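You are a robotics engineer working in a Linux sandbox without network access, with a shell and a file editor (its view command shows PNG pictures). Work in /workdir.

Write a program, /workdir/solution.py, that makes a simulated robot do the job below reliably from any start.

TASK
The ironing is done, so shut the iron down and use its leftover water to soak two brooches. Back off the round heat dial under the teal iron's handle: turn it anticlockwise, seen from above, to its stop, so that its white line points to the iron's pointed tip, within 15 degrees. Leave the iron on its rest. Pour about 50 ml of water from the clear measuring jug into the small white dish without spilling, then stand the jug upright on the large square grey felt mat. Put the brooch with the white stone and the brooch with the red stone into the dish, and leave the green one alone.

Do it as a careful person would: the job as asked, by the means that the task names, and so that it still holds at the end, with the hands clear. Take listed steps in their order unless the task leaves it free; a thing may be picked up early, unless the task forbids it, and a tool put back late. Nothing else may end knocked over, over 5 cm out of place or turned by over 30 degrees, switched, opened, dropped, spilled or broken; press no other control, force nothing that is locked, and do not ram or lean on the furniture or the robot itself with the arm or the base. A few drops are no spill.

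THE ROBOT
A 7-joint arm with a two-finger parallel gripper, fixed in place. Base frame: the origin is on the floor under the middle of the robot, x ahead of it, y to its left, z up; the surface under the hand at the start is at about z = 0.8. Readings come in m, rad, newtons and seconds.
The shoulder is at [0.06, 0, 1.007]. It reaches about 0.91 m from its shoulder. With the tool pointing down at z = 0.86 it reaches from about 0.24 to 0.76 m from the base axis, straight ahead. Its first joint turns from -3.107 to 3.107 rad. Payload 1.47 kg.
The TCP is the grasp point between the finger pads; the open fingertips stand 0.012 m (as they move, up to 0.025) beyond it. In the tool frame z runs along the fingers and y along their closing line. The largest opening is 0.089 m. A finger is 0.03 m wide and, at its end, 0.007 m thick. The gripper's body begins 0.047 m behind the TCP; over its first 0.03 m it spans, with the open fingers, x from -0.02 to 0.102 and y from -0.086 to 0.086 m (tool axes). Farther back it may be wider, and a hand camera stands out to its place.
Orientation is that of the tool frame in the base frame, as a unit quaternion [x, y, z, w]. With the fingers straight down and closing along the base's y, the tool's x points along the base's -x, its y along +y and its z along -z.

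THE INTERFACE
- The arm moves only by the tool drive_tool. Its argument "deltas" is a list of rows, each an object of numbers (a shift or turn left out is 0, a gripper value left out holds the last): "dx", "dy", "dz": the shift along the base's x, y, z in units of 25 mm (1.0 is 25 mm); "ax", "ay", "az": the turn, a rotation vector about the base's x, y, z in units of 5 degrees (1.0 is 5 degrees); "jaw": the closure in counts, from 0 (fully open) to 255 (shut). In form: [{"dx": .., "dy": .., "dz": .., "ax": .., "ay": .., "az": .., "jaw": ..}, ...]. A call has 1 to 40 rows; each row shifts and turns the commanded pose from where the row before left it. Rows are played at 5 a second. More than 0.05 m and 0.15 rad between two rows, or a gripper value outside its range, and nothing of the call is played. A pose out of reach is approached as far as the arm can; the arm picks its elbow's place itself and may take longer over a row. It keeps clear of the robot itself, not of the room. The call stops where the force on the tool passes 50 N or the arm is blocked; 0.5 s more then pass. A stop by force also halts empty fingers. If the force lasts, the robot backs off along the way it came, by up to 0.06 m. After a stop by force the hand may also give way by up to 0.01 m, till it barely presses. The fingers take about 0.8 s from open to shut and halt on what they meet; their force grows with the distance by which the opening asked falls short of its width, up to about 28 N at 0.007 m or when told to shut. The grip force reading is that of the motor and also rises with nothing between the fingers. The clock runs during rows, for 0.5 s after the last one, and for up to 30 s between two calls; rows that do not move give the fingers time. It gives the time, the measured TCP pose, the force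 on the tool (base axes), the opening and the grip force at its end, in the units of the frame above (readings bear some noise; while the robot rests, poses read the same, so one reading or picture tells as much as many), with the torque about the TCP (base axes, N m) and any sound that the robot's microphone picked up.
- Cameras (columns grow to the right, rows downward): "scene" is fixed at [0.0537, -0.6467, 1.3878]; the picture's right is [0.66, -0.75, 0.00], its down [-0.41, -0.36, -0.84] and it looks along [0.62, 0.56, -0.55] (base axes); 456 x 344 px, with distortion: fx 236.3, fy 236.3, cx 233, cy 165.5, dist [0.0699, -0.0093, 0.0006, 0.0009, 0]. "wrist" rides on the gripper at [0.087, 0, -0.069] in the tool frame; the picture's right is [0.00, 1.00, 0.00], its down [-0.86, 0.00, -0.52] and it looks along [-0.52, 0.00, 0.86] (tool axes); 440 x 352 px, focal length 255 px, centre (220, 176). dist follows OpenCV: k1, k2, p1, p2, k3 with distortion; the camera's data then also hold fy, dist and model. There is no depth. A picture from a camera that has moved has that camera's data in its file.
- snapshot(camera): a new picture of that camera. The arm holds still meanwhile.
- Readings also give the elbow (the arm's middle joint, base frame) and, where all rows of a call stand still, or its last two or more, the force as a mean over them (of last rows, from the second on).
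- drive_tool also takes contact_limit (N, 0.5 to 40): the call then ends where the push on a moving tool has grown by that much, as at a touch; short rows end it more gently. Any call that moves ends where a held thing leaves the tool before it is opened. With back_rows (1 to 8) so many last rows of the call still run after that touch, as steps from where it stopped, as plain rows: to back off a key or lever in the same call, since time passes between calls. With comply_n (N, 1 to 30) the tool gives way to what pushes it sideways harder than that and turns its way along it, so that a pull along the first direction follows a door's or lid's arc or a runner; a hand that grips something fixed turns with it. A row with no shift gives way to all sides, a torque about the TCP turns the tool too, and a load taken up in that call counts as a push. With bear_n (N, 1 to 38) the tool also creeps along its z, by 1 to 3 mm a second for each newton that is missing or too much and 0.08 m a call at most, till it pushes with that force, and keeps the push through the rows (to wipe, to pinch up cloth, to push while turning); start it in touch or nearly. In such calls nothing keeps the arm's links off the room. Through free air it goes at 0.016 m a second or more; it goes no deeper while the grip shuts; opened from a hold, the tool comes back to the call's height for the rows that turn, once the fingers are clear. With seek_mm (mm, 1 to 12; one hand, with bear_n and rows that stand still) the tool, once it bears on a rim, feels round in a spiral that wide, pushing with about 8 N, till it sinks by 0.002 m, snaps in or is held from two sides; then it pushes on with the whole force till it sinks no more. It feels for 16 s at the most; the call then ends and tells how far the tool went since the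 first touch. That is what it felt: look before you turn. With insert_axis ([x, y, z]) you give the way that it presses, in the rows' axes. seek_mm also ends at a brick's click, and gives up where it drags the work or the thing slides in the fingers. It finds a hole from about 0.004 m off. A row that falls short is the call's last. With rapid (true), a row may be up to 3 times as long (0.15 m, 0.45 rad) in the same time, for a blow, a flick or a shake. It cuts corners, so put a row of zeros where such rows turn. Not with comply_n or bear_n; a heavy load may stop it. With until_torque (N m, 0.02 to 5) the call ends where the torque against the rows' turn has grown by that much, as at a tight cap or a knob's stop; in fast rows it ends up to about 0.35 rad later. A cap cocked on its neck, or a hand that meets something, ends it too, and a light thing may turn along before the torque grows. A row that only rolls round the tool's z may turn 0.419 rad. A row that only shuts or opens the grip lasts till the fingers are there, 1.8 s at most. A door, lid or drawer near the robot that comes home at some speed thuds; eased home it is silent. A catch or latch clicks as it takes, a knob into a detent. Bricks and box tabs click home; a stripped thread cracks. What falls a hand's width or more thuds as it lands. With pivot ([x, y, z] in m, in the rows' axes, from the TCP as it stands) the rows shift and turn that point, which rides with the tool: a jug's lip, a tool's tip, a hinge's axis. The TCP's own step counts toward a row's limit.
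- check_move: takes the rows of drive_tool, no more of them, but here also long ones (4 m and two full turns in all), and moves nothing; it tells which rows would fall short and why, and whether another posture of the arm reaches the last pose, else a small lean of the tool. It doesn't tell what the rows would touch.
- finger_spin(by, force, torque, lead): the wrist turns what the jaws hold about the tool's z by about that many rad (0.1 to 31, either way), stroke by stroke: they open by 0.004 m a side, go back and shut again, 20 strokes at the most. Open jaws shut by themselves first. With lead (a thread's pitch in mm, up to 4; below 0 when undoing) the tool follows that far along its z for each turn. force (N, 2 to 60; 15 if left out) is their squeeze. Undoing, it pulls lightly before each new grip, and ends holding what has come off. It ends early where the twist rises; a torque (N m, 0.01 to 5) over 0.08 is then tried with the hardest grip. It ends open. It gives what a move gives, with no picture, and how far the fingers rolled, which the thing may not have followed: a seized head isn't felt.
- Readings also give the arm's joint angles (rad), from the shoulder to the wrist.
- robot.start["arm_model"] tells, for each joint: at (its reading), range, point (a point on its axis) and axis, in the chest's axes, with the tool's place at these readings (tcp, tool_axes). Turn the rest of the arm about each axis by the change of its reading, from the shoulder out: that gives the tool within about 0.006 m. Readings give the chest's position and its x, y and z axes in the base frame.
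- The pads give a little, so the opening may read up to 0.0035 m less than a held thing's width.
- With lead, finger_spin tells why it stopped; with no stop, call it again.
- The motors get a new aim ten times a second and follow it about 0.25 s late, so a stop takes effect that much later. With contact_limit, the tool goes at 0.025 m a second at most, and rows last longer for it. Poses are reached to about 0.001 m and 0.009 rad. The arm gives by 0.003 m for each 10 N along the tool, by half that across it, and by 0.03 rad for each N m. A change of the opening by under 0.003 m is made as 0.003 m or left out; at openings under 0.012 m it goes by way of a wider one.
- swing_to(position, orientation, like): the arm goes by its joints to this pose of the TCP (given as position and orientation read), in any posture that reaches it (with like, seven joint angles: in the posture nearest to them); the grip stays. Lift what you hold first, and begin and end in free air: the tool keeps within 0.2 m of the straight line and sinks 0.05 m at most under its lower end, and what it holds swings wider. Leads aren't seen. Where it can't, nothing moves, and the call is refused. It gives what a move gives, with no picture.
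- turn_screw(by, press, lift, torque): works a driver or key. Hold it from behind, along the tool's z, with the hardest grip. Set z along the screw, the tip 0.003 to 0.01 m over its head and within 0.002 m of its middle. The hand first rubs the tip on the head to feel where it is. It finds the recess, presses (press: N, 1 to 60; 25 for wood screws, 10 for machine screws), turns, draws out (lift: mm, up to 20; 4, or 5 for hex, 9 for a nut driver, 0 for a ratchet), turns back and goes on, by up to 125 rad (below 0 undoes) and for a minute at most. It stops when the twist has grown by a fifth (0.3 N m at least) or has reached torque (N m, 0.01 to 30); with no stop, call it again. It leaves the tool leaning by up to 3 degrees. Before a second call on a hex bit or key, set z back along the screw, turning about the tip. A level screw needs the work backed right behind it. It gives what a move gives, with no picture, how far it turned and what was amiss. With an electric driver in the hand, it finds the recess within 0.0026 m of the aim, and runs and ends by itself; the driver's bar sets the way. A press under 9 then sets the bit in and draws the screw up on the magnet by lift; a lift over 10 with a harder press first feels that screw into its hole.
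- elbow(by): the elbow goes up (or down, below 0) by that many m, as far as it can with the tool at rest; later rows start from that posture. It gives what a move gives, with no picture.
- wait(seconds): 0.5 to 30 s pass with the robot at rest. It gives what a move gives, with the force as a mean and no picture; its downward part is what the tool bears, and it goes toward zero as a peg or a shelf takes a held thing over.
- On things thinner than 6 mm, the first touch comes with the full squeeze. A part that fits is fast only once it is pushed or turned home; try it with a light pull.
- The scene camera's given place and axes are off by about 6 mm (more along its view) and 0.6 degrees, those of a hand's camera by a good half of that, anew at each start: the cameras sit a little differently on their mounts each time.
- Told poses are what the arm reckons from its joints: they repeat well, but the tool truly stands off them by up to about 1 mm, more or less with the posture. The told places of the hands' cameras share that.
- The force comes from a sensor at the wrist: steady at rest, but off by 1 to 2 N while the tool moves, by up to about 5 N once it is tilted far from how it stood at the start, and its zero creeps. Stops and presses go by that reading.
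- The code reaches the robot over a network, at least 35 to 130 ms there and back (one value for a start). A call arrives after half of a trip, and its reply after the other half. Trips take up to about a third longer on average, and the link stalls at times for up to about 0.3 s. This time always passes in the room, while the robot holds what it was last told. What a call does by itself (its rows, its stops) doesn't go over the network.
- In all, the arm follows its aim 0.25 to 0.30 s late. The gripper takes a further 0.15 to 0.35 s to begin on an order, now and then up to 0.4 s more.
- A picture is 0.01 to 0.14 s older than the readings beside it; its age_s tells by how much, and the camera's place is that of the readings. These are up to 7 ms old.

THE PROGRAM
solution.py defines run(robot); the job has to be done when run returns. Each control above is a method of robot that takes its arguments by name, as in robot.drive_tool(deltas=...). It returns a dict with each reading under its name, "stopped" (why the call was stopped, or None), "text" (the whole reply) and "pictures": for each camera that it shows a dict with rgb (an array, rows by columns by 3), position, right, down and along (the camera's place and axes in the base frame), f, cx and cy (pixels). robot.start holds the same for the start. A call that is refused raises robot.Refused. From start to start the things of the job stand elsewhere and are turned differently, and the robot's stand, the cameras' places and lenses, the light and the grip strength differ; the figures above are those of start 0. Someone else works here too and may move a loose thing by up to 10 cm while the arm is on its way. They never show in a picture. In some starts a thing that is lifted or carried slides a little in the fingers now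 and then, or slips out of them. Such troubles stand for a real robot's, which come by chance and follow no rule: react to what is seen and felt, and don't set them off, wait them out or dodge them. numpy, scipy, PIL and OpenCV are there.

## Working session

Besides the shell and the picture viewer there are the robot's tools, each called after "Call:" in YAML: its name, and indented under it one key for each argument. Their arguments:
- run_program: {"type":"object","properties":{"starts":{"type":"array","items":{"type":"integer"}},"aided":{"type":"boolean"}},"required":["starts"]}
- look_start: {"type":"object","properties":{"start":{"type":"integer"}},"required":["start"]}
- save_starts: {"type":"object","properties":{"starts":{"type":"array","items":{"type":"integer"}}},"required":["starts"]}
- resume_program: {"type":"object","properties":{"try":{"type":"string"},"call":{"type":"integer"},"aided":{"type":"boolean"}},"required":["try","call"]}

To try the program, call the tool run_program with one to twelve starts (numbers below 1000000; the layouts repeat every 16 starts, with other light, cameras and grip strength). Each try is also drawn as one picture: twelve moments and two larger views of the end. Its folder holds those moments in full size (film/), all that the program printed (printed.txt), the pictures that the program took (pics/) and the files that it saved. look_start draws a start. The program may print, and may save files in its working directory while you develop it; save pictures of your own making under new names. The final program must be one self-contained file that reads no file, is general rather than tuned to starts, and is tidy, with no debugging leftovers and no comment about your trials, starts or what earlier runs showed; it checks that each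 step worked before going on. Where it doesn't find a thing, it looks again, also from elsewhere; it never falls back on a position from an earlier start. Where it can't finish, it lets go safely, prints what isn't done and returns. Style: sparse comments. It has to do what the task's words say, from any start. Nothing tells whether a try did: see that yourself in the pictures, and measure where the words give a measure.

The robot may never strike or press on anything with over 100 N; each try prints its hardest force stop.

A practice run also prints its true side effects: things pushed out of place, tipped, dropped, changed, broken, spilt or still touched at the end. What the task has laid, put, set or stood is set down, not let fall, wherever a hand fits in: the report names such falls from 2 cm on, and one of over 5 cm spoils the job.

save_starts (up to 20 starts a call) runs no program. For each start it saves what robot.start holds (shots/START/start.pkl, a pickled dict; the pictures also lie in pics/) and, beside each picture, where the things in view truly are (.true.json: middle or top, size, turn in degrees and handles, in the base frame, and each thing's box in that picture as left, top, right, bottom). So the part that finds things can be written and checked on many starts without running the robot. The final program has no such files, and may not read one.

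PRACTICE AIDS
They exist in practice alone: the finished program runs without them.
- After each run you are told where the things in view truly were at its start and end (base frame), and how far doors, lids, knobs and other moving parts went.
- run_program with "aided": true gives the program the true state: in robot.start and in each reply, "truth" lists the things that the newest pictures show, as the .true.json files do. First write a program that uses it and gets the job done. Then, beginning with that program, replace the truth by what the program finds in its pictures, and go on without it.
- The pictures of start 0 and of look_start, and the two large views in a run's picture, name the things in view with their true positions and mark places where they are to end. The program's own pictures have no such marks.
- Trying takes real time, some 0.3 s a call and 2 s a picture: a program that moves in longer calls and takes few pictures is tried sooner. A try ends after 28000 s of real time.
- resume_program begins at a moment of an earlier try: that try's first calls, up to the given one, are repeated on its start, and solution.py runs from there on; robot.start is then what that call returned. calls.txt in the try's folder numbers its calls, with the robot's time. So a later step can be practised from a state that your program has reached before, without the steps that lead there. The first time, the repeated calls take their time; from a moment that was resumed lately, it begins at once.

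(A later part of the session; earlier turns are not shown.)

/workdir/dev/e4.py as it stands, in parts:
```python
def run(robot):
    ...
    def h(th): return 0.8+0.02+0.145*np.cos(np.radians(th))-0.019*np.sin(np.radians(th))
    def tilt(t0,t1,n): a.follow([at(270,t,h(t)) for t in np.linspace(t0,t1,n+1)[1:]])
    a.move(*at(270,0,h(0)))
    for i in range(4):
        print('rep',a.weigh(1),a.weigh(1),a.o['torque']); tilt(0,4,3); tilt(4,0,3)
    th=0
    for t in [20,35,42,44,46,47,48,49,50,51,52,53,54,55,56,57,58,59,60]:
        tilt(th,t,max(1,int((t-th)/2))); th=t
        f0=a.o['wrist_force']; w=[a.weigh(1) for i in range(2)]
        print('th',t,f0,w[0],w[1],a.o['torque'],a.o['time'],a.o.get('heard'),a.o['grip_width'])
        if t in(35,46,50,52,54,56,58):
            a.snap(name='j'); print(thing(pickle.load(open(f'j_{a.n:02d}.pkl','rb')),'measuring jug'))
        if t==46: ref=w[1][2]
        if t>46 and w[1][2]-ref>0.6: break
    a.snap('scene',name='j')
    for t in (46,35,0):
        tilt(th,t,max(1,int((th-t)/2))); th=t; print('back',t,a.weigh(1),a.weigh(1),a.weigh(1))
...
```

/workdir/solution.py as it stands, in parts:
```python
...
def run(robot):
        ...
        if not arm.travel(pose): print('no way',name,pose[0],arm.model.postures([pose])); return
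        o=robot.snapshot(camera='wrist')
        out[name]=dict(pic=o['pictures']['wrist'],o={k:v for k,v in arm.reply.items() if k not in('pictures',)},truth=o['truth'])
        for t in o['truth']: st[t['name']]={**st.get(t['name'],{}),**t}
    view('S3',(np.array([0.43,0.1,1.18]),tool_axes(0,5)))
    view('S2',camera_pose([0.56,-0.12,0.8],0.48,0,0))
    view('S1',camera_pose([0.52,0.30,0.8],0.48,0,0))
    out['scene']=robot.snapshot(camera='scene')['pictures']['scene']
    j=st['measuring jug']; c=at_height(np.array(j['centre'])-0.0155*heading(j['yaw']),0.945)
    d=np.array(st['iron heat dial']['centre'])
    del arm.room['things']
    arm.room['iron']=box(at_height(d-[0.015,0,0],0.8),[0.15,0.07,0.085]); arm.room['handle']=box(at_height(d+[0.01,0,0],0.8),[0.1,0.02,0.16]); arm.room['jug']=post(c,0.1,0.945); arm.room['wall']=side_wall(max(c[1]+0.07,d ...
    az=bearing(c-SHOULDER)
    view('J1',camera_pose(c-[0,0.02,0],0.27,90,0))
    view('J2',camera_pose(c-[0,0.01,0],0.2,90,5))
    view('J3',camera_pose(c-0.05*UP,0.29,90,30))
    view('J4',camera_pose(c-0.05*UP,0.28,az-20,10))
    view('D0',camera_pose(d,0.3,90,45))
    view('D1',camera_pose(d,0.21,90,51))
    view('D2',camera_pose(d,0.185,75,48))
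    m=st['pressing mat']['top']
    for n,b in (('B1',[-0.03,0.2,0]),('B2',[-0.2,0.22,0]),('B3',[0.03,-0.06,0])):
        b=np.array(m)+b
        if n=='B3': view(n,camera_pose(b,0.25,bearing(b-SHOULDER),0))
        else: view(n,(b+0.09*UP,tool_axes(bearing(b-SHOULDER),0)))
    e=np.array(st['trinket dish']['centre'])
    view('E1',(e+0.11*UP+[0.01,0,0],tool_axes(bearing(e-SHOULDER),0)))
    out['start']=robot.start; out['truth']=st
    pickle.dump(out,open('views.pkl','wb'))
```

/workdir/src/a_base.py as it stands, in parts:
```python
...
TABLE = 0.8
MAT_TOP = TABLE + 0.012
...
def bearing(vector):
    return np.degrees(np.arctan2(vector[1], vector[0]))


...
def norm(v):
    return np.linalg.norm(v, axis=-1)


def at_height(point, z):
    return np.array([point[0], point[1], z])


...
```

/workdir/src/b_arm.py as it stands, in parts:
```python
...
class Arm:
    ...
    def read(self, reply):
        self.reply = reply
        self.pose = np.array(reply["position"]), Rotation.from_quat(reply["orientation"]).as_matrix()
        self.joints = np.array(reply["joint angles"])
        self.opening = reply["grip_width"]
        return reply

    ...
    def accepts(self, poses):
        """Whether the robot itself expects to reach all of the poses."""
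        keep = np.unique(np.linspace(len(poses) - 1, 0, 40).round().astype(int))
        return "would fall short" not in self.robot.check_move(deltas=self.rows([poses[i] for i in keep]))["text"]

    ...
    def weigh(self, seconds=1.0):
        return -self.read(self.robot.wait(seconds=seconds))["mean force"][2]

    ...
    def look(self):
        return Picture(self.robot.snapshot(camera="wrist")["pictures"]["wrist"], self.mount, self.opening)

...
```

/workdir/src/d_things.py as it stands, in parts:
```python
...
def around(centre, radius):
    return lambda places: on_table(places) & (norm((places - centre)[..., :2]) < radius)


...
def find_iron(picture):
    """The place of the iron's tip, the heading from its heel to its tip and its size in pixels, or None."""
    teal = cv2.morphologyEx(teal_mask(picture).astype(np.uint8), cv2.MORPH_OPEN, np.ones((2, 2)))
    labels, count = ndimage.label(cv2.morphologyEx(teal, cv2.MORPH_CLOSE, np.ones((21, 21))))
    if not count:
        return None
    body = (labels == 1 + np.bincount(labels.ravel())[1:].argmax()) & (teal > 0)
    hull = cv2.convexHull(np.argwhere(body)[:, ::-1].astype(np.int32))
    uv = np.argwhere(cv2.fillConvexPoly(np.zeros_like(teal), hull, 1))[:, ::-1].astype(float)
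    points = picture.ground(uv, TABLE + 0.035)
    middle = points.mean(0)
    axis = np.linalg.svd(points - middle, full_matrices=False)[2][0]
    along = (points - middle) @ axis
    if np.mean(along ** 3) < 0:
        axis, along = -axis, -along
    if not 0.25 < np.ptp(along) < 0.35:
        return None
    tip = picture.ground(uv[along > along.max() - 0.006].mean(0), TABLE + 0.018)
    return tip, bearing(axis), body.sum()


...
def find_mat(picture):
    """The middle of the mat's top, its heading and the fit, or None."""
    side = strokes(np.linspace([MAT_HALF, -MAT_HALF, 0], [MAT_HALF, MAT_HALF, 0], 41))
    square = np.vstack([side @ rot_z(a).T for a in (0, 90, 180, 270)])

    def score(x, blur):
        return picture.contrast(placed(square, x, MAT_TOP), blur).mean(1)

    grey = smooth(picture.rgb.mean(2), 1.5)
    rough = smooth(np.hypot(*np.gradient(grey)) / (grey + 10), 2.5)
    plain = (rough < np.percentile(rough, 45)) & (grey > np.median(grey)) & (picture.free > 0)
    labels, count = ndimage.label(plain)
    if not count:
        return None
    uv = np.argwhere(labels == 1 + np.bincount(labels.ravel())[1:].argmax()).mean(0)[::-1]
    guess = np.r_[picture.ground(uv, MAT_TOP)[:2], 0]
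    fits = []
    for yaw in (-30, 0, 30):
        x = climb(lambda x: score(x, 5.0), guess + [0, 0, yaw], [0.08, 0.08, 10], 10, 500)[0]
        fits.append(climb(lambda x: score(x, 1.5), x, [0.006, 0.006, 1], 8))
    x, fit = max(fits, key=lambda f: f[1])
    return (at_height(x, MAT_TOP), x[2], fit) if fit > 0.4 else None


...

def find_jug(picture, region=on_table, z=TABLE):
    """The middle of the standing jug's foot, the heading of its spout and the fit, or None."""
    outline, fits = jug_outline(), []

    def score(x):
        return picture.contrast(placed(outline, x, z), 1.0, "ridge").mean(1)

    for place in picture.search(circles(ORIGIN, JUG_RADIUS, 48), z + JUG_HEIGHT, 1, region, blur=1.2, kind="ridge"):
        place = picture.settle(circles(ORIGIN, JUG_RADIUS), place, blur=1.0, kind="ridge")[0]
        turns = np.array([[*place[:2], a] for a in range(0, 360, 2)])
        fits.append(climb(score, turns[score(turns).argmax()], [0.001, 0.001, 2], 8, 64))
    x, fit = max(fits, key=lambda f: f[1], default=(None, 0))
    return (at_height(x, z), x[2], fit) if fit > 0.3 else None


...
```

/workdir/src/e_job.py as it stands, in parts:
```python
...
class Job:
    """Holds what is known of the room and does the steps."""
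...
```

```bash
cd /workdir; cat src/e_job.py
```

```text
# ---------------------------------------------------------------- poses for the work

WANTED_ML = 50.0
WALL_GRIP = 0.006
CENTRE = np.array([0.42, 0.05, TABLE])
SURVEY = [camera_pose([x, y, TABLE], distance, 0, pitch) for x, y, distance, pitch in (
    (0.29, 0.1, 0.5, -26), (0.56, -0.12, 0.48, 0), (0.54, 0.31, 0.48, 0), (0.42, 0.36, 0.45, -12),
    (0.66, 0.36, 0.44, 10), (0.3, -0.2, 0.45, -22), (0.72, -0.05, 0.42, 8), (0.48, 0.08, 0.42, -10))]


def views_of(place, distance):
    """Several tool poses from which to look at a place."""
    out = bearing(place - SHOULDER)
    return [camera_pose(place, distance * far, out + yaw, pitch) for far, yaw, pitch in (
        (1, 0, -15), (1, 45, 0), (1, -20, 10), (1.15, 50, 20), (1.2, -45, 0), (1.3, 0, -28), (1.3, 20, 25))]


def fingers_at(point, yaw, lean, opening):
    """Tool pose that has the lowest edge of the fingertips at the point."""
    axes = tool_axes(yaw, lean)
    return point - axes @ [-0.015 * np.clip(lean / 12, -1, 1), 0, fingertip(opening)], axes


def pinch(angle, lean, side):
    """Tool pose, in the jug's frame, for a pinch of its wall so many degrees round from the spout."""
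    depth = 0.024 - 0.03 * abs(np.sin(np.radians(lean)))
    axes = rot_z(angle) @ rot_y(3.0) @ rot_x(lean) @ np.array([[0, side, 0], [side, 0, 0], [0, 0, -1.0]])
    return heading(angle) * (JUG_RADIUS - 0.055 * depth) + (JUG_HEIGHT - depth) * UP, axes


def backed(pose, distance):
    return shifted(pose, -distance * pose[1][:, 2])


def pouring(dish, spout, tilt):
    """Pose of the tilted jug with its lip low over the dish and its foot clear of the table."""
    t = np.radians(tilt)
    height = np.interp(tilt, [0, 15, 32], [0.05, 0.048, 0.026]) + JUG_HEIGHT * np.cos(t) - 0.019 * np.sin(t)
    axes = rot_z(spout) @ rot_y(tilt)
    return at_height(dish, TABLE + height) + 0.004 * heading(spout) - axes @ LIP, axes


JUG_WALL = np.vstack([heading(np.arange(0, 360, 20.0)) * (inner_radius(z) + 0.003) + z * UP
                      for z in (0, 0.035, 0.07, 0.11, JUG_HEIGHT)] + [LIP])
JUG_HANDLE = np.array([(-x, y, z) for x in (0.06, 0.101) for y in (-0.01, 0.01) for z in (0.03, 0.085, 0.139)])
JUG_POINTS = np.vstack([JUG_WALL, JUG_HANDLE])
BROOCH_POINTS = BROOCH_RADIUS * heading(np.arange(0, 360, 60.0))


def in_tool(points, hold):
    return (points - hold[0]) @ hold[1]


# ---------------------------------------------------------------- the job

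class Job:
    """Holds what is known of the room and does the steps."""

    def __init__(self, robot):
        self.arm = Arm(robot)
        self.room = self.arm.room
        self.brooches, self.soaking = {}, []
        self.dish = self.mat = self.iron = self.jug = self.level = None
        self.hold = self.load = None

    # ------------------------------------------------------------ looking

    def pictures(self, poses):
        for pose in poses:
            if self.arm.travel(pose):
                yield self.arm.look()

    def look_for(self, finder, poses, name):
        for picture in self.pictures(poses):
            found = finder(picture)
            if found is not None:
                return found
        raise Unfinished(f"could not find the {name}")

    def note_dish(self, place):
        self.dish = place
        self.room["dish"] = post(place, DISH_RADIUS, DISH_TOP)

    def note_brooch(self, colour, place):
        self.brooches[colour] = place
        self.room["brooch " + colour] = post(place, BROOCH_RADIUS, place[2] + 0.007)

    def note_iron(self, tip, nose):
        self.iron = tip, nose
        for name, start, end, width, top in (("rest", -0.016, 0.285, 0.07, 0.006), ("nose", -0.005, 0.06, 0.035, 0.075),
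                                             ("body", 0.06, 0.278, 0.058, 0.085), ("handle", 0.068, 0.25, 0.018, 0.16)):
            middle = at_height(tip, TABLE) - (start + end) / 2 * heading(nose)
            self.room["iron " + name] = box(middle, [(end - start) / 2, width, top], nose)

    def note_jug(self, foot, spout):
        self.jug = foot, rot_z(spout)
        self.room["jug body"] = post(foot + 0.005 * heading(spout), 0.066, foot[2] + JUG_HEIGHT)
        self.room["jug handle"] = box(foot - 0.08 * heading(spout), [0.021, 0.01, 0.139], spout)

    def keep_off_wall(self, y):
        """The space beyond the farthest thing on the table's left counts as wall."""
        self.room["wall"] = side_wall(y + 0.025)

    def survey(self):
        arm = self.arm
        self.keep_off_wall(max(0.48, arm.pose[0][1] + 0.06))
        self.room["unknown"] = box([0.85, 0.2, TABLE], [0.45, 0.6, 0.225])
        if arm.opening < FULL_OPENING - 0.002:
            arm.grip(FULL_OPENING)
        views = self.pictures(SURVEY)
        first = list(itertools.islice(views, 3))
        arm.mount, fit = calibrate(first or [arm.look()])
        if fit < 0.8:
            arm.mount = np.zeros(6)
        best = {}

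        def offer(name, fit, *found):
            if fit > best.get(name, (0,))[0]:
                best[name] = fit, *found

        needed = {"dish", "mat", "iron", "jug", "red", "white"}
        for count, picture in enumerate(itertools.chain([Picture(p.data, arm.mount) for p in first], views), 1):
            for name, finder in (("dish", find_dish), ("mat", find_mat), ("iron", find_iron), ("jug", find_jug)):
                found = finder(picture)
                if found is not None:
                    offer(name, found[-1], *found[:-1])
            for colour, place, fit in find_brooches(picture):
                offer(colour, fit, place)
            bottle = find_bottle(picture)
            if bottle is not None:
                self.room["bottle"] = post(bottle, 0.06, TABLE + 0.23)
            if count >= len(first) and needed <= best.keys():
                break
        else:
            raise Unfinished("could not find: " + ", ".join(sorted(needed - best.keys())))
        del self.room["unknown"]
        self.note_dish(*best["dish"][1:])
        self.note_iron(*best["iron"][1:])
        self.note_jug(*best["jug"][1:])
        self.mat = best["mat"][1:]
        self.room["mat"] = box(at_height(self.mat[0], TABLE), [MAT_HALF, MAT_HALF, MAT_TOP - TABLE], self.mat[1])
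        for colour in best.keys() & {"red", "white", "green"}:
            self.note_brooch(colour, best[colour][1])
        self.keep_off_wall(max(0.45, self.jug_reach()))

    def jug_reach(self):
        return (self.jug[0] + JUG_POINTS @ self.jug[1].T)[:, 1].max()

    # ------------------------------------------------------------ the dial

    def see_dial(self):
        """The dial's place, its line's heading and the heading from which the hand gets at it."""
        for _ in range(3):
            tip, nose = self.iron
            middle = at_height(tip - 0.12 * heading(nose), TABLE + 0.05)
            above = [camera_pose(middle, 0.4, nose + 180, 0)] + SURVEY[2:]
            self.note_iron(*self.look_for(find_iron, above, "iron")[:2])
            tip, nose = self.iron
            guess = at_height(tip - 0.149 * heading(nose), DIAL_TOP)
            side = min(nose - 90, nose + 90, key=lambda a: abs(wrap(a - bearing(guess - SHOULDER))))
            for picture in self.pictures(camera_pose(guess, d, side + a, p)
                                         for d, a, p in ((0.21, 0, 50), (0.23, -15, 46), (0.28, 5, 48))):
                found = find_dial(picture, guess)
                if found is not None and norm(found[0] - guess) < 0.025:
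                    return found[0], found[1], side
                if found is not None:
                    break
        raise Unfinished("could not find the dial")

    def turn_dial(self):
        for _ in range(4):
            dial, _, side = self.see_dial()
            outside = fingers_at(at_height(dial, IRON_DECK + 0.012) - 0.06 * heading(side), side, 82, 0.04)
            if not self.arm.travel(shifted(outside, 0.03 * UP - 0.02 * heading(side))):
                raise Unfinished("the dial is out of reach")
            self.arm.move(outside, jaw=100)
            found = find_dial(self.arm.look(), dial)
            if found is None or norm(found[0] - dial) > 0.008:
                self.arm.move(shifted(outside, 0.03 * UP - 0.05 * heading(side)))
                continue
            stopped = self.wind_dial((dial + found[0]) / 2, side)
            self.arm.move(outside, 0.01)
            self.arm.move(shifted(outside, 0.03 * UP - 0.02 * heading(side)))
            found = find_dial(self.arm.look(), dial)
            if stopped and found and found[1] is not None and abs(wrap(found[1] - self.iron[1])) < 11:
                return
        raise Unfinished("the dial is not at its stop")

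    def wind_dial(self, dial, side):
        """Reach in under the handle and turn the dial stroke by stroke. Returns whether it met the stop."""
        arm = self.arm

        def pose(yaw, z):
            return fingers_at(at_height(dial, z) + 0.006 * heading(yaw), yaw, 82, 0.04)

        if arm.feel(pose(side, IRON_DECK + 0.006), 0.005) or not arm.feel(pose(side, IRON_DECK - 0.006), 0.0007, 3):
            return False
        z = (arm.pose[0] + arm.pose[1] @ [-0.015, 0, fingertip(arm.opening)])[2] + 0.0025
        arm.move(pose(side, z))
        stopped = False
        for _ in range(10):
            arm.move(pose(side - 22, z), angle=3.5)
            if arm.grip(0.0365) < 0.038:
                break
            stroke = [pose(side + a, z) for a in range(-20, 15, 2)]
            stopped = arm.follow(stroke, until_torque=0.15) is not None
            arm.grip(0.054)
            if stopped:
                break
        arm.grip(0.054)
        arm.move(pose(side, z + 0.001), angle=3.5)
        return stopped

    # ------------------------------------------------------------ carrying

    def held_pose(self):
        return compose(self.arm.aim, inverse(self.hold))

    def in_hand(self, poses):
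        return [compose(pose, self.hold) for pose in poses]

    def way_to(self, goal, ignore=()):
        """Tool poses that take the held thing upright to the goal pose, low and clear of all else; or None."""
        arm, start = self.arm, self.held_pose()
        body = dict(load=in_tool(self.load, self.hold), ignore=ignore)
        first, last = bearing(start[1][:, 0]), bearing(goal[1][:, 0])
        spin, out = wrap(last - first), bearing(start[0] - SHOULDER)
        hubs = [[SHOULDER + r * heading(out + a)] for a in (10, 20, 0, -15) for r in (0.4, 0.5)]
        needed = min(0.012, arm.clearance(arm.joints[None], **body)[0] - 0.003)
        for level, vias in itertools.product((0.05, 0.1, 0.17), [[]] + hubs + [[CENTRE]] + [h + [CENTRE] for h in hubs]):
            z = max(TABLE + level, min(start[0][2], goal[0][2]))
            places = [at_height(p, max(z, p[2] if p is start[0] or p is goal[0] else z)) for p in [start[0], *vias, goal[0]]]
            lengths = np.cumsum([0] + [norm(b - a) + 1e-3 for a, b in zip(places, places[1:])])
            begin = lengths[1] if vias else 0
            for total in (spin, spin - np.copysign(360, spin)):
                if abs(total) > 320:
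                    continue
                count = int(max(lengths[-1] / 0.018, abs(total) / 4 * lengths[-1] / (lengths[-1] - begin), 2))
                s = lengths[-1] * (1 - np.cos(np.linspace(0, np.pi, int(1.4 * count) + 1))) / 2
                points = np.stack([np.interp(s, lengths, np.array(places)[:, i]) for i in range(3)], 1)
                turns = first + total * np.interp(s, [begin, lengths[-1]], [0, 1])
                across = [(p, rot_z(a)) for p, a in zip(points, turns)]
                poses = self.in_hand(line(start, across[0], 0.012, 4, True) + across[1:] + line(across[-1], goal, 0.012, 4, True))
                if arm.rehearse([poses[::2] + poses[-1:]], arm.joints, **body)[0][0] >= needed and arm.accepts(poses):
                    return poses
        return None

    def carry(self, poses):
        """Follow the poses with the held thing. Returns whether it is still in the fingers."""
        stopped = self.arm.follow(poses)
        if self.arm.opening < 0.0015:
            return False
        if stopped:
            raise Unfinished(f"the arm was stopped: {stopped}")
        return True

    # ------------------------------------------------------------ the jug

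    def see_jug(self):
        for _ in range(3):
            guess = self.jug[0]
            seen = []
            for picture in self.pictures(views_of(guess + 0.11 * UP, 0.26)[1:]):
                found = find_jug(picture, around(guess, 0.14), guess[2])
                if found is None or found[2] < 1.0:
                    break
                seen.append((picture, found))
                if len(seen) == 2:
                    break
            if len(seen) == 2 and norm(seen[0][1][0] - seen[1][1][0]) < 0.006:
                self.note_jug(*max((found for _, found in seen), key=lambda f: f[2])[:2])
                self.level = water_level([picture for picture, _ in seen], self.jug[0])
                self.keep_off_wall(max(0.45, self.jug_reach()))
                return
            found = seen[-1][1] if seen else self.look_for(find_jug, SURVEY[2:] + SURVEY[:2], "jug")
            self.note_jug(*found[:2])
        raise Unfinished("could not find the jug")

    def view_with(self, hold):
        """What the camera would see of the jug's frame with this hold."""
        picture = self.arm.imagine(hold, WALL_GRIP)
        picture.hide(JUG_WALL)
        picture.hide(JUG_HANDLE)
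        return picture

    def sight_places(self, hold):
        """Places below the held jug, in its frame, at which a dish is in full view; nearest to the lip first."""
        span = np.arange(-0.24, 0.25, 0.02)
        places = np.array(list(itertools.product(span, span, (-0.026, -0.05, -0.08, -0.11))))
        clear = self.view_with(hold).seen(circles(places, np.full(len(places), DISH_RADIUS + 0.006), 24)[:, :, 0])
        places = places[clear.all(1)]
        return places[np.argsort(norm((places - [LIP[0], 0, 0]) * [1, 1, 1.5]))]

    def pour_plans(self, hold):
        """Ways to pour with this hold, best first: the spout's heading and the jug's pose for looking at the dish."""
        arm, spouts = self.arm, np.arange(0.0, 360.0, 10.0)
        body = dict(opening=WALL_GRIP, load=in_tool(JUG_POINTS, hold), ignore=("jug", "dish"))
        tilts = np.linspace(0, tilt_that_keeps(jug_volume(self.level) - WANTED_ML) + 4, 12)
        gaps, trails = arm.rehearse([[compose(pouring(self.dish, s, t), hold) for t in tilts] for s in spouts], **body)
        good = gaps > 0.008
        ease = ndimage.gaussian_filter1d(good * np.minimum(gaps, 0.02), 2.5, mode="wrap")
        places = self.sight_places(hold)[:60:3]
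        for i in [i for i in np.argsort(-ease) if good[i] and len(places)]:
            start = pouring(self.dish, spouts[i], 0)
            looks = [(self.dish - start[1] @ place, start[1]) for place in places]
            paths = [[compose((start[0] + u * (look[0] - start[0]), start[1]), hold) for u in np.linspace(0, 1, 7)]
                     for look in looks]
            clear = arm.rehearse(paths, trails[i, 0], **body)[0] > 0.012
            if clear.any():
                yield spouts[i], looks[clear.argmax()]

    def choose_pinch(self):
        """A hold on the jug that is in reach and lets it be poured, and the posture to start from."""
        options = [(sign * angle, lean, -sign * facing) for angle in (150, 140, 130, 120, 105, 90, 75) for sign in (1, -1)
                   for lean in (0, 10, -10, 20, -20, 30, -30, 40, -40) for facing in (1, -1)]
        options.sort(key=lambda o: abs(abs(o[0]) - 140) / 30 + abs(o[1]) / 20 + 0.6 * (o[0] * o[2] > 0))
        holds = [pinch(*option) for option in options]
        grasps = [compose(self.jug, hold) for hold in holds]
        paths = [[backed(g, 0.08), backed(g, 0.04), g, shifted(g, 0.03 * UP), shifted(g, 0.055 * UP)] for g in grasps]
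        gaps, trails = self.arm.rehearse(paths, opening=0.03, ignore=("jug body",))
        for i in np.flatnonzero(gaps > 0.005):
            if next(self.pour_plans(holds[i]), None) is not None:
                yield holds[i], trails[i, 0]

    def take_jug(self):
        arm = self.arm
        for _ in range(5):
            self.see_jug()
            arm.grip(0.03)
            hold = next((h for h, q in self.choose_pinch() if arm.travel(backed(compose(self.jug, h), 0.08), q)), None)
            if hold is None:
                raise Unfinished("the jug is out of reach")
            before = self.jug
            found = find_jug(arm.look(), around(before[0], 0.14), before[0][2])
            if found is None:
                continue
            self.note_jug(*found[:2])
            if norm(found[0] - before[0]) > 0.008 or abs(wrap(found[1] - bearing(before[1][:, 0]))) > 8:
                continue
            grasp = compose(self.jug, hold)
            arm.move(backed(grasp, 0.06))
            if not arm.feel(grasp, 0.005, 5):
                empty = arm.weigh()
                if 0.0015 < arm.grip(0) < 0.014:
                    self.hold, self.load = hold, JUG_POINTS
                    lifted = self.carry(line(arm.aim, shifted(grasp, 0.025 * UP), 0.004, ease=True))
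                    self.weight = arm.weigh() - empty
                    if lifted and self.weight > 1.5:
                        del self.room["jug body"], self.room["jug handle"]
                        return
                    self.hold = None
                arm.grip(0.03)
            arm.move(backed(grasp, 0.09))
        raise Unfinished("could not get hold of the jug")

    def carry_jug(self, poses):
        if not self.carry(poses):
            self.hold = None
            raise Unfinished("the jug slipped out of the fingers")

    def look_past_jug(self):
        picture, (foot, axes) = self.arm.look(), self.held_pose()
        picture.hide(foot + JUG_WALL @ axes.T)
        picture.hide(foot + JUG_HANDLE @ axes.T)
        return picture

    def face_dish(self):
        """Bring the jug to where the dish is in full view, wherever that now is. Returns the plan and the picture."""
        last = self.dish
        guesses = [last + 0.09 * heading(a) for a in range(0, 360, 60)]
        for _ in range(10):
            plan, way = next(((p, w) for p in itertools.islice(self.pour_plans(self.hold), 12)
                              if (w := self.way_to(p[1])) is not None), (None, None))
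            if plan is not None:
                self.carry_jug(way)
                picture = self.look_past_jug()
                found = find_dish(picture, around(last, 0.16))
                if found is not None:
                    shift = norm(found[0] - self.dish)
                    self.note_dish(found[0])
                    if shift < 0.008:
                        return plan, picture
                    continue
            if not guesses:
                break
            self.note_dish(guesses.pop())
        raise Unfinished("could not bring the jug to the dish")

    def pour(self):
        arm, volume = self.arm, jug_volume(self.level)
        per_degree = 20 / (tilt_that_keeps(volume - 40) - tilt_that_keeps(volume - 20))
        tilt = tilt_that_keeps(volume) - 1.5
        (spout, look), picture = self.face_dish()
        for _ in range(14):
            def tilting(a, b, count):
                share = (1 - np.cos(np.linspace(0, np.pi, count + 1)[1:])) / 2
                return [pouring(self.dish, spout, t) for t in a + (b - a) * share]

            start = pouring(self.dish, spout, 0)
            forth = self.in_hand(line(look, start, 0.018, ease=True) + tilting(0, tilt - 5, 22) + tilting(tilt - 5, tilt, 6))
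            if not arm.accepts(forth):
                raise Unfinished("the arm cannot tilt the jug here")
            self.carry_jug(forth)
            arm.weigh(2.5)
            self.carry_jug(self.in_hand(tilting(tilt, 0, 22) + line(start, look, 0.018, ease=True)))
            picture = self.look_past_jug()
            found = find_dish(picture, around(self.dish, 0.16))
            if found is None or norm(found[0] - self.dish) > 0.008:
                (spout, look), picture = self.face_dish()
            else:
                self.note_dish(found[0])
            self.poured = dish_water(picture, self.dish)
            if self.poured > WANTED_ML - 4:
                return
            tilt += (WANTED_ML - self.poured) / per_degree if self.poured > 5 else 1.3
        raise Unfinished("the dish did not fill")

    def parking_spots(self):
        middle, yaw = self.mat
        span = np.arange(-0.15, 0.151, 0.03)
        spots = middle + np.array([(x, y, 0) for x in span for y in span]) @ rot_z(yaw).T
        space = np.min([norm((spots - place)[:, :2]) for place in [self.dish, *self.brooches.values()]], 0)
        order = np.argsort(norm(spots - SHOULDER) - 3 * np.minimum(space, 0.24))
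        return spots[order[space[order] > 0.13]]

    def park_jug(self):
        arm, spout = self.arm, bearing(self.held_pose()[1][:, 0])
        goals = [(spot + 0.04 * UP, rot_z(spout + a)) for spot in self.parking_spots()[:12]
                 for a in (0, 30, -30, 60, -60, 100, -100, 140, -140, 180)]
        paths = [self.in_hand([goal, shifted(goal, -0.05 * UP), shifted(goal, 0.05 * UP)]) for goal in goals]
        gaps = arm.rehearse(paths, load=in_tool(JUG_POINTS, self.hold), ignore=("mat", "table"))[0]
        for goal in itertools.islice(itertools.compress(goals, gaps > 0.02), 12):
            way = self.way_to(goal)
            if way is not None:
                self.carry_jug(way)
                self.set_down_jug(MAT_TOP)
                return
        raise Unfinished("found no place for the jug on the mat")

    def set_down_jug(self, z):
        arm, (foot, axes) = self.arm, self.held_pose()
        if not arm.feel(compose((at_height(foot, z + 0.012), axes), self.hold), 0.003):
            if not arm.feel(compose((at_height(foot, z - 0.02), axes), self.hold), 0.0008):
                raise Unfinished("the jug did not come down on anything")
        arm.grip(0.03)
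        self.hold = None
        self.note_jug(at_height(foot, z), bearing(axes[:, 0]))
        arm.move(backed(arm.aim, 0.08), 0.012)
        found = find_jug(arm.look(), around(foot, 0.05), z)
        if found is None:
            found = self.look_for(lambda p: find_jug(p, around(foot, 0.1), z), views_of(foot + 0.11 * UP, 0.28), "upright jug")
        self.note_jug(*found[:2])

    # ------------------------------------------------------------ the brooches

    def brooch_in(self, picture, colour, region=on_table):
        found = [f for f in find_brooches(picture, region) if f[0] == colour]
        return max(found, key=lambda f: f[2])[1] if found else None

    def support(self, place):
        on_mat = np.abs((place - self.mat[0]) @ rot_z(self.mat[1]))[:2].max() < MAT_HALF
        return MAT_TOP if on_mat else TABLE

    def reach_over(self, colour):
        """Bring the open fingers over the brooch. Returns the heading and lean of the hand."""
        place = at_height(self.brooches[colour], self.support(self.brooches[colour]))
        out = bearing(place - SHOULDER)
        options = [(out + a, lean) for lean in (0, 12, 24) for a in (0, -30, 30, -60, 60, -90, 90, -130, 130)]
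        paths = [[shifted(fingers_at(place, *option, 0.045), z * UP) for z in (0.07, 0.03, 0.001)] for option in options]
        gaps, trails = self.arm.rehearse(paths, opening=0.046, ignore=("mat", "table", "brooch " + colour))
        for i in np.flatnonzero(gaps > 0.008):
            if self.arm.travel(paths[i][0], trails[i, 0]):
                return options[i]
        raise Unfinished(f"the {colour} brooch is out of reach")

    def take_brooch(self, colour):
        arm = self.arm
        arm.grip(0.046)
        yaw, lean = self.reach_over(colour)
        guess = self.brooches[colour]
        place = self.brooch_in(arm.look(), colour, around(guess, 0.15))
        if place is None:
            place = self.look_for(lambda p: self.brooch_in(p, colour), views_of(guess, 0.3)[:3] + SURVEY, colour + " brooch")
        self.note_brooch(colour, place)
        if norm(place - guess) > 0.012:
            return False
        place = at_height(place, self.support(place))
        down = fingers_at(place, yaw, lean, arm.opening)
        arm.move(shifted(down, 0.025 * UP))
        arm.feel(shifted(down, 0.005 * UP), 0.004, 3) or arm.feel(shifted(down, -0.006 * UP), 0.0008, 3)
        if abs(arm.pose[0][2] - down[0][2]) < 0.0035:
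            arm.move(shifted(arm.aim, (fingertip(0.03) - fingertip(arm.opening) + 0.0008) * UP))
            if 0.025 < arm.grip(0) < 0.036:
                self.hold, self.load = compose(inverse((place, rot_z(yaw))), arm.aim), BROOCH_POINTS
                if self.carry(line(arm.aim, shifted(arm.aim, 0.03 * UP), 0.006, ease=True)) and arm.opening > 0.025:
                    del self.room["brooch " + colour]
                    return True
                self.hold = None
            arm.grip(0.046)
        arm.move(shifted(down, 0.07 * UP))
        return False

    def lay_in_dish(self, colour):
        """Carry the held brooch to the dish and set it down there. Returns False if it is lost on the way."""
        arm = self.arm
        for attempt in range(8):
            out = bearing(self.dish - SHOULDER)
            goals = [(self.dish + 0.06 * UP + 0.0 * heading(out), rot_z(out + a)) for a in (0, 30, -30, 60, -60, 90, -90)]
            goal, way = next(((g, w) for g in goals if (w := self.way_to(g)) is not None), (None, None))
            if goal is None:
                raise Unfinished("the dish is out of reach")
            if not self.carry(way):
                return False
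            picture = arm.look()
            found = find_dish(picture, around(self.dish, 0.16))
            if found is None:
                raise Unfinished("lost sight of the dish")
            shift = norm(found[0] - self.dish)
            self.note_dish(found[0])
            if shift < 0.012:
                break
        offset = 0.015 * goal[1][:, 0] * (1 if self.soaking else -1)
        spot = at_height(self.dish, DISH_FLOOR + 0.009) + offset, goal[1]
        if not self.carry(self.in_hand(line(self.held_pose(), shifted(spot, 0.025 * UP), 0.012, ease=True))):
            return False
        if arm.feel(compose(spot, self.hold), 0.002, 2):
            arm.move(shifted(arm.aim, 0.002 * UP))
        arm.grip(arm.opening + 0.007)
        self.hold = None
        arm.move(shifted(arm.aim, 0.07 * UP), 0.012)
        return True

    def soak(self, colour):
        for _ in range(8):
            if self.take_brooch(colour) and self.lay_in_dish(colour):
                self.arm.look()
                self.soaking.append(colour)
                return
            self.hold = None
        raise Unfinished(f"could not put the {colour} brooch into the dish")

    def retire(self):
        self.arm.travel(SURVEY[0])


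def run(robot):
    job = Job(robot)
    steps = [("look round", job.survey), ("turn the dial off", job.turn_dial), ("take the jug", job.take_jug),
             ("pour 50 ml", job.pour), ("stand the jug on the mat", job.park_jug),
             ("soak the white brooch", lambda: job.soak("white")), ("soak the red brooch", lambda: job.soak("red")),
             ("clear the hand", job.retire)]
    for i, (name, step) in enumerate(steps):
        try:
            step()
        except (Unfinished, robot.Refused) as trouble:
            print(f"Stopped: {trouble}. Not done: " + "; ".join(name for name, _ in steps[i:]))
            return
```

View /workdir/start0/pics/000_scene.png

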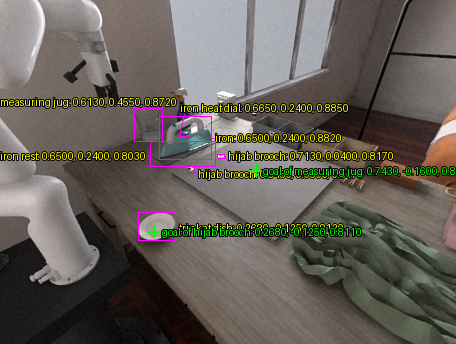

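```bash
cd /workdir; cat dev/data.py dev/v11.py dev/fake.py dev/mo.py; cat runs/009_start1/printed.txt | head -30; ls runs/009_start1 runs/009_start1/pics | head -50
```

```text
import sys,pickle,glob,os,time; sys.path.insert(0,'dev')
from mo import montage
import numpy as np
np.set_printoptions(precision=4,suppress=True,linewidth=220)
V={}
for f in sorted(glob.glob('runs/009_*/views.pkl')+glob.glob('runs/010_*/views.pkl')):
    V[int(f.split('start')[1].split('/')[0])]=pickle.load(open(f,'rb'))
V=dict(sorted(V.items()))
def src(*names):
    for n in names or sorted(glob.glob('src/*.py')):
        exec(compile(open(n).read(),n,'exec'),globals())
exec(open('dev/data.py').read()); src()
M=pickle.load(open('out/mount.pkl','rb'))
for s,v in V.items():
    out=[]
    for k in('S1','S2','S3'):
        p=Picture(v[k]['pic'],M[s]); r=find_mat(p)
        out.append(f"{k} mat {np.round((r[0]-v['truth']['pressing mat']['top'])[:2]*1e3)} {r[2]:.2f}" if r else 'nomat')
        r=find_iron(p); out.append(f'iron {r[2]}' if r else '-')
        r=find_bottle(p); out.append(f'b {np.round(r[:2],3)}' if r is not None else '-')
        r=find_jug(p)
        if r:
            c=p.contrast(placed(jug_outline(),np.array([[*r[0][:2],r[1]]]),0.8),1.0,'ridge')[0,:110]; sec=np.sort(c.reshape(10,-1).mean(1))
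            out.append(f'J {r[2]:.2f} {sec[2]:.2f} {np.median(c):.2f} {np.mean(np.tanh(c)):.2f}|')
    print(s,' '.join(out))
# dry run of solution.py's travel logic without the simulator
import pickle,json,sys,time
exec(open('solution.py').read())
class Fake:
    def __init__(s,n):
        s.start=pickle.load(open(f'shots/{n}/start.pkl','rb')); s.n=0
        s.T=sum([json.load(open(f'shots/{n}/pics/000_{c}.true.json'))['things'] for c in('wrist','scene')],[])
    def swing_to(s,position,orientation,like):
        s.n+=1
        return {'position':position,'orientation':orientation,'joint angles':like,'grip_width':0.0888,'stopped':None}
    def snapshot(s,camera): return {'pictures':s.start['pictures'],'truth':s.T}
import os
for n in range(16):
    f=Fake(n); t=time.time(); run(f); print(n,f.n,round(time.time()-t,2))
os.remove('views.pkl')
import sys, numpy as np, cv2, glob
from PIL import Image
def montage(ims,out,cols=3,scale=1,labels=None):
    h=max(i.shape[0] for i in ims); w=max(i.shape[1] for i in ims)
    t=[]
    for k,i in enumerate(ims):
        if i.ndim==2: i=np.dstack([i]*3)
        c=np.zeros((h,w,3),np.uint8); c[:i.shape[0],:i.shape[1]]=i[...,:3]
        c=cv2.resize(c,None,fx=scale,fy=scale,interpolation=cv2.INTER_CUBIC)
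        if labels: cv2.putText(c,str(labels[k]),(4,16),0,0.5,(255,255,0),1)
        t.append(c)
    while len(t)%cols: t.append(np.zeros_like(t[0]))
    Image.fromarray(np.vstack([np.hstack(t[i:i+cols]) for i in range(0,len(t),cols)])).save(out)
if __name__=='__main__':
    out,cols,scale=sys.argv[1],int(sys.argv[2]),float(sys.argv[3]); fs=sys.argv[4:]
    montage([np.array(Image.open(f).convert('RGB')) for f in fs],out,cols,scale,[f.replace('runs/','').replace('pics/','') for f in fs])
runs/009_start1:
calls.txt
film
film.png
pics
printed.txt
solution.py
views.pkl

runs/009_start1/pics:
000_scene.json
000_scene.png
000_wrist.json
000_wrist.png
002_wrist.json
002_wrist.png
004_wrist.json
004_wrist.png
007_wrist.json
007_wrist.png
008_scene.json
008_scene.png
010_wrist.json
010_wrist.png
012_wrist.json
012_wrist.png
015_wrist.json
015_wrist.png
017_wrist.json
017_wrist.png
021_wrist.json
021_wrist.png
023_wrist.json
023_wrist.png
025_wrist.json
025_wrist.png
029_wrist.json
029_wrist.png
031_wrist.json
031_wrist.png
033_wrist.json
033_wrist.png
036_wrist.json
036_wrist.png
```

```bash
cd /workdir; python3 - <<'E'
import re
p='src/d_things.py'; s=open(p).read()
s=s.replace('''"""The place of the iron's tip, the heading from its heel to its tip and its size in pixels, or None."""''','''"""The place of the iron's tip, the heading from its heel to its tip and how central it is, or None."""''')
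s=s.replace("return tip, bearing(axis), body.sum()","return tip, bearing(axis), picture.f / (picture.f + norm(uv.mean(0) - picture.centre))")
s=s.replace("return (at_height(x, MAT_TOP), x[2], fit) if fit > 0.4 else None","return (at_height(x, MAT_TOP), x[2], fit) if fit > 0.85 else None")
s=s.replace("def find_jug(picture, region=on_table, z=TABLE):","def find_jug(picture, region=on_table, z=TABLE, least=1.0):")
s=s.replace("return (at_height(x, z), x[2], fit) if fit > 0.3 else None","return (at_height(x, z), x[2], fit) if fit > least else None")
open(p,'w').write(s)
p='src/e_job.py'; s=open(p).read()
s=s.replace("if found is None or found[2] < 1.0:","if found is None:")
s=s.replace("found = find_jug(arm.look(), around(before[0], 0.14), before[0][2])","found = find_jug(arm.look(), around(before[0], 0.14), before[0][2], 0.5)")
s=s.replace("found = find_jug(arm.look(), around(foot, 0.05), z)","found = find_jug(arm.look(), around(foot, 0.05), z, 0.5)")
open(p,'w').write(s)
E
cat > dev/wrap.py <<'E'


# ---- development logging
import time as _time, pickle as _pickle, traceback as _tb
np.set_printoptions(precision=4, suppress=True, linewidth=200)
_log = open("log.txt", "w")
_state = dict(depth=0, t=0.0, n=0, truth=None, looks=[], job=None)


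def _short(v):
    if isinstance(v, Picture):
        return f"<pic {v.data.get('n')}>"
    if isinstance(v, np.ndarray):
        if v.shape == (3, 3):
            return f"R(x>{bearing(v[:, 0]):.0f},z{np.round(v[:, 2], 2)})"
        return str(v) if v.size < 10 else f"arr{v.shape}"
    if isinstance(v, (list, tuple)):
        if len(v) > 6:
            return f"[{len(v)}: ..{_short(v[-1])}]"
        return "(" + ", ".join(_short(x) for x in v) + ")"
    if isinstance(v, (float, np.floating)):
        return f"{v:.4g}"
    if callable(v):
        return "fn"
    return str(v)[:200]


def _say(*a):
    print(f"{_state['n']:3d} {_state['t']:6.1f} " + "  " * _state["depth"] + " ".join(x if isinstance(x, str) else _short(x) for x in a), file=_log, flush=True)


def _trace(owner, name, enter=False, args=True):
    f = owner[name] if isinstance(owner, dict) else getattr(owner, name)

    def g(*a, **k):
        shown = a if isinstance(owner, dict) else a[1:]
        if enter:
            _say(">", name, *shown)
        _state["depth"] += enter
        t = _time.process_time()
        try:
            r = f(*a, **k)
        finally:
            _state["depth"] -= enter
        _say("<" if enter else "-", name, *(shown if args and not enter else ()), "=", r, f"[{_time.process_time() - t:.1f}s]")
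        return r
    if isinstance(owner, dict):
        owner[name] = g
    else:
        setattr(owner, name, g)


class _Spy:
    def __init__(self, robot):
        self._r, self.start, self.Refused = robot, robot.start, robot.Refused
        self.aided = "truth" in robot.start

    def __getattr__(self, name):
        def call(**k):
            _state["n"] += 1
            try:
                r = getattr(self._r, name)(**k)
            except self.Refused as e:
                _say("REFUSED", name, str(e)[:200])
                raise
            _state["t"] = r.get("time", _state["t"])
            if name == "snapshot":
                for c, d in r["pictures"].items():
                    d["n"] = _state["n"]
                job = _state["job"]
                _state["looks"].append(dict(n=_state["n"], pics=r["pictures"], truth=r.get("truth"), mount=job.arm.mount, opening=job.arm.opening,
                                            pose=job.arm.pose, aim=job.arm.aim, hold=job.hold, dish=job.dish))
                if r.get("truth"):
                    _say("  truth:", "; ".join(
                        f"{t['name'].split()[-1]} {np.array(t.get('centre', t.get('top')))}" + "".join(f" {x}={t[x]}" for x in ('yaw', 'tilt', 'now') if x in t)
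                        for t in r["truth"] if t["name"] in ("measuring jug", "trinket dish", "hijab brooch", "iron heat dial")))
            elif name == "check_move":
                if "would fall short" in r["text"]:
                    _say("  check:", r["text"][:300].replace("\n", " "))
            elif name != "swing_to" or r["stopped"]:
                _say(f"  {name}", len(k.get("deltas", ())), np.array(r["position"]), "F", np.round(r.get("mean force", r["wrist_force"]), 2), "T", np.round(r["torque"], 3),
                     f"w={r['grip_width']} {r['grip_force']}", str(r["stopped"] or ""), str(r.get("heard") or ""))
            return r
        return call


for _n in "find_dish find_brooches find_iron find_dial find_mat find_jug water_level dish_water calibrate".split():
    _trace(globals(), _n)
for _n in [n for n in vars(Job) if n in """survey see_dial turn_dial wind_dial see_jug take_jug face_dish pour park_jug set_down_jug take_brooch lay_in_dish soak retire
        reach_over let_go check_dish check_all regrip seek_dish""".split()]:
    _trace(Job, _n, True)
_trace(Job, "way_to")
_trace(Arm, "travel")
_init, _run = Job.__init__, run


def _new_init(self, robot):
    _init(self, robot)
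    _state["job"] = self


Job.__init__ = _new_init


def run(robot):
    try:
        _run(_Spy(robot))
    except Exception:
        _say(_tb.format_exc())
        print(_tb.format_exc()[-600:])
    finally:
        _pickle.dump(_state["looks"], open("looks.pkl", "wb"))
        print("calls", _state["n"], "time", _state["t"])
E
cat > mk.sh <<'E'
#!/bin/sh
cd /workdir; cat src/a_base.py src/b_arm.py src/c_picture.py src/d_things.py src/e_job.py "$@" > solution.py; python3 -m py_compile solution.py
E
chmod +x mk.sh; ./mk.sh dev/wrap.py; cat runs/009_start1/calls.txt | head -20
```

```text
1 3.3 s swing_to
2 3.3 s snapshot
3 4.8 s swing_to
4 4.8 s snapshot
5 7.2 s swing_to
6 7.2 s snapshot
7 7.3 s snapshot
8 10.2 s swing_to
9 10.3 s snapshot
10 11.4 s swing_to
11 11.4 s snapshot
12 12.9 s swing_to
13 13.0 s snapshot
14 16.8 s swing_to
15 16.8 s snapshot
16 20.7 s swing_to
17 22.0 s swing_to
18 22.0 s snapshot
19 22.9 s swing_to
20 23.0 s snapshot
```

Call:
run_program:
  starts: [0]
  aided: true

```text
start 0: the program ran to its end; ended at 92 s after 59 calls; force stops 0; side effects: none; picture: runs/011_start0/film.png
truly, at the start (base frame, m): iron heat dial middle [0.665, 0.24, 0.885], turned to 170.0 degrees (shut 0.0, open 270.0); measuring jug middle [0.613, 0.455, 0.872], turned -93.0 degrees; trinket dish middle [0.268, -0.125, 0.812], turned 97.0 degrees; pressing mat top [0.743, -0.16, 0.811], turned -90.0 degrees; hijab brooch middle [0.713, 0.04, 0.817], turned -90.0 degrees; hijab brooch middle [0.543, 0.06, 0.817], turned -90.0 degrees; iron middle [0.65, 0.24, 0.882], turned 0.0 degrees; iron rest middle [0.65, 0.24, 0.803], turned -90.0 degrees
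truly, at the end (base frame, m): iron heat dial middle [0.665, 0.24, 0.885], turned to 170.3 degrees (shut 0.0, open 270.0); measuring jug middle [0.613, 0.455, 0.872], turned -93.0 degrees; trinket dish middle [0.268, -0.125, 0.812], turned 97.0 degrees; pressing mat top [0.743, -0.16, 0.811], turned -90.0 degrees; hijab brooch middle [0.713, 0.04, 0.817], turned -90.0 degrees; hijab brooch middle [0.543, 0.06, 0.817], turned -90.0 degrees; iron middle [0.65, 0.24, 0.882], turned 0.0 degrees; iron rest middle [0.65, 0.24, 0.803], turned -90.0 degrees; pressing mat middle [0.743, -0.16, 0.806], turned -90.0 degrees; water spray trigger middle [0.789, 0.46, 0.98], turned to -0.0 degrees (shut 0.0, open 20.0); iron cord middle [0.924, 0.335, 0.814]; water spray middle [0.82, 0.46, 0.912], turned 0.0 degrees; left table drawer middle [0.388, 0.162, 0.676], slid to 0.0 (shut 0.0, open 0.3); hijab brooch middle [0.773, -0.22, 0.817], turned -90.0 degrees
truly, parts that move: iron heat dial turns from 0 (shut) to 270 (open) degrees: 170 at the start, 170 to 170.3 on the way, 170.3 at the end; water spray trigger turns from 0 (shut) to 20 (open) degrees: -0 at the start, -0 to -0 on the way, -0 at the end; left table drawer slides from 0 (shut) to 300 (open) mm: 0 at the start, 0 to 0 on the way, 0 at the end
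Stopped: the dial is not at its stop. Not done: turn the dial off; take the jug; pour 50 ml; stand the jug on the mat; soak the white brooch; soak the red brooch; clear the hand
calls 59 time 92.2
```

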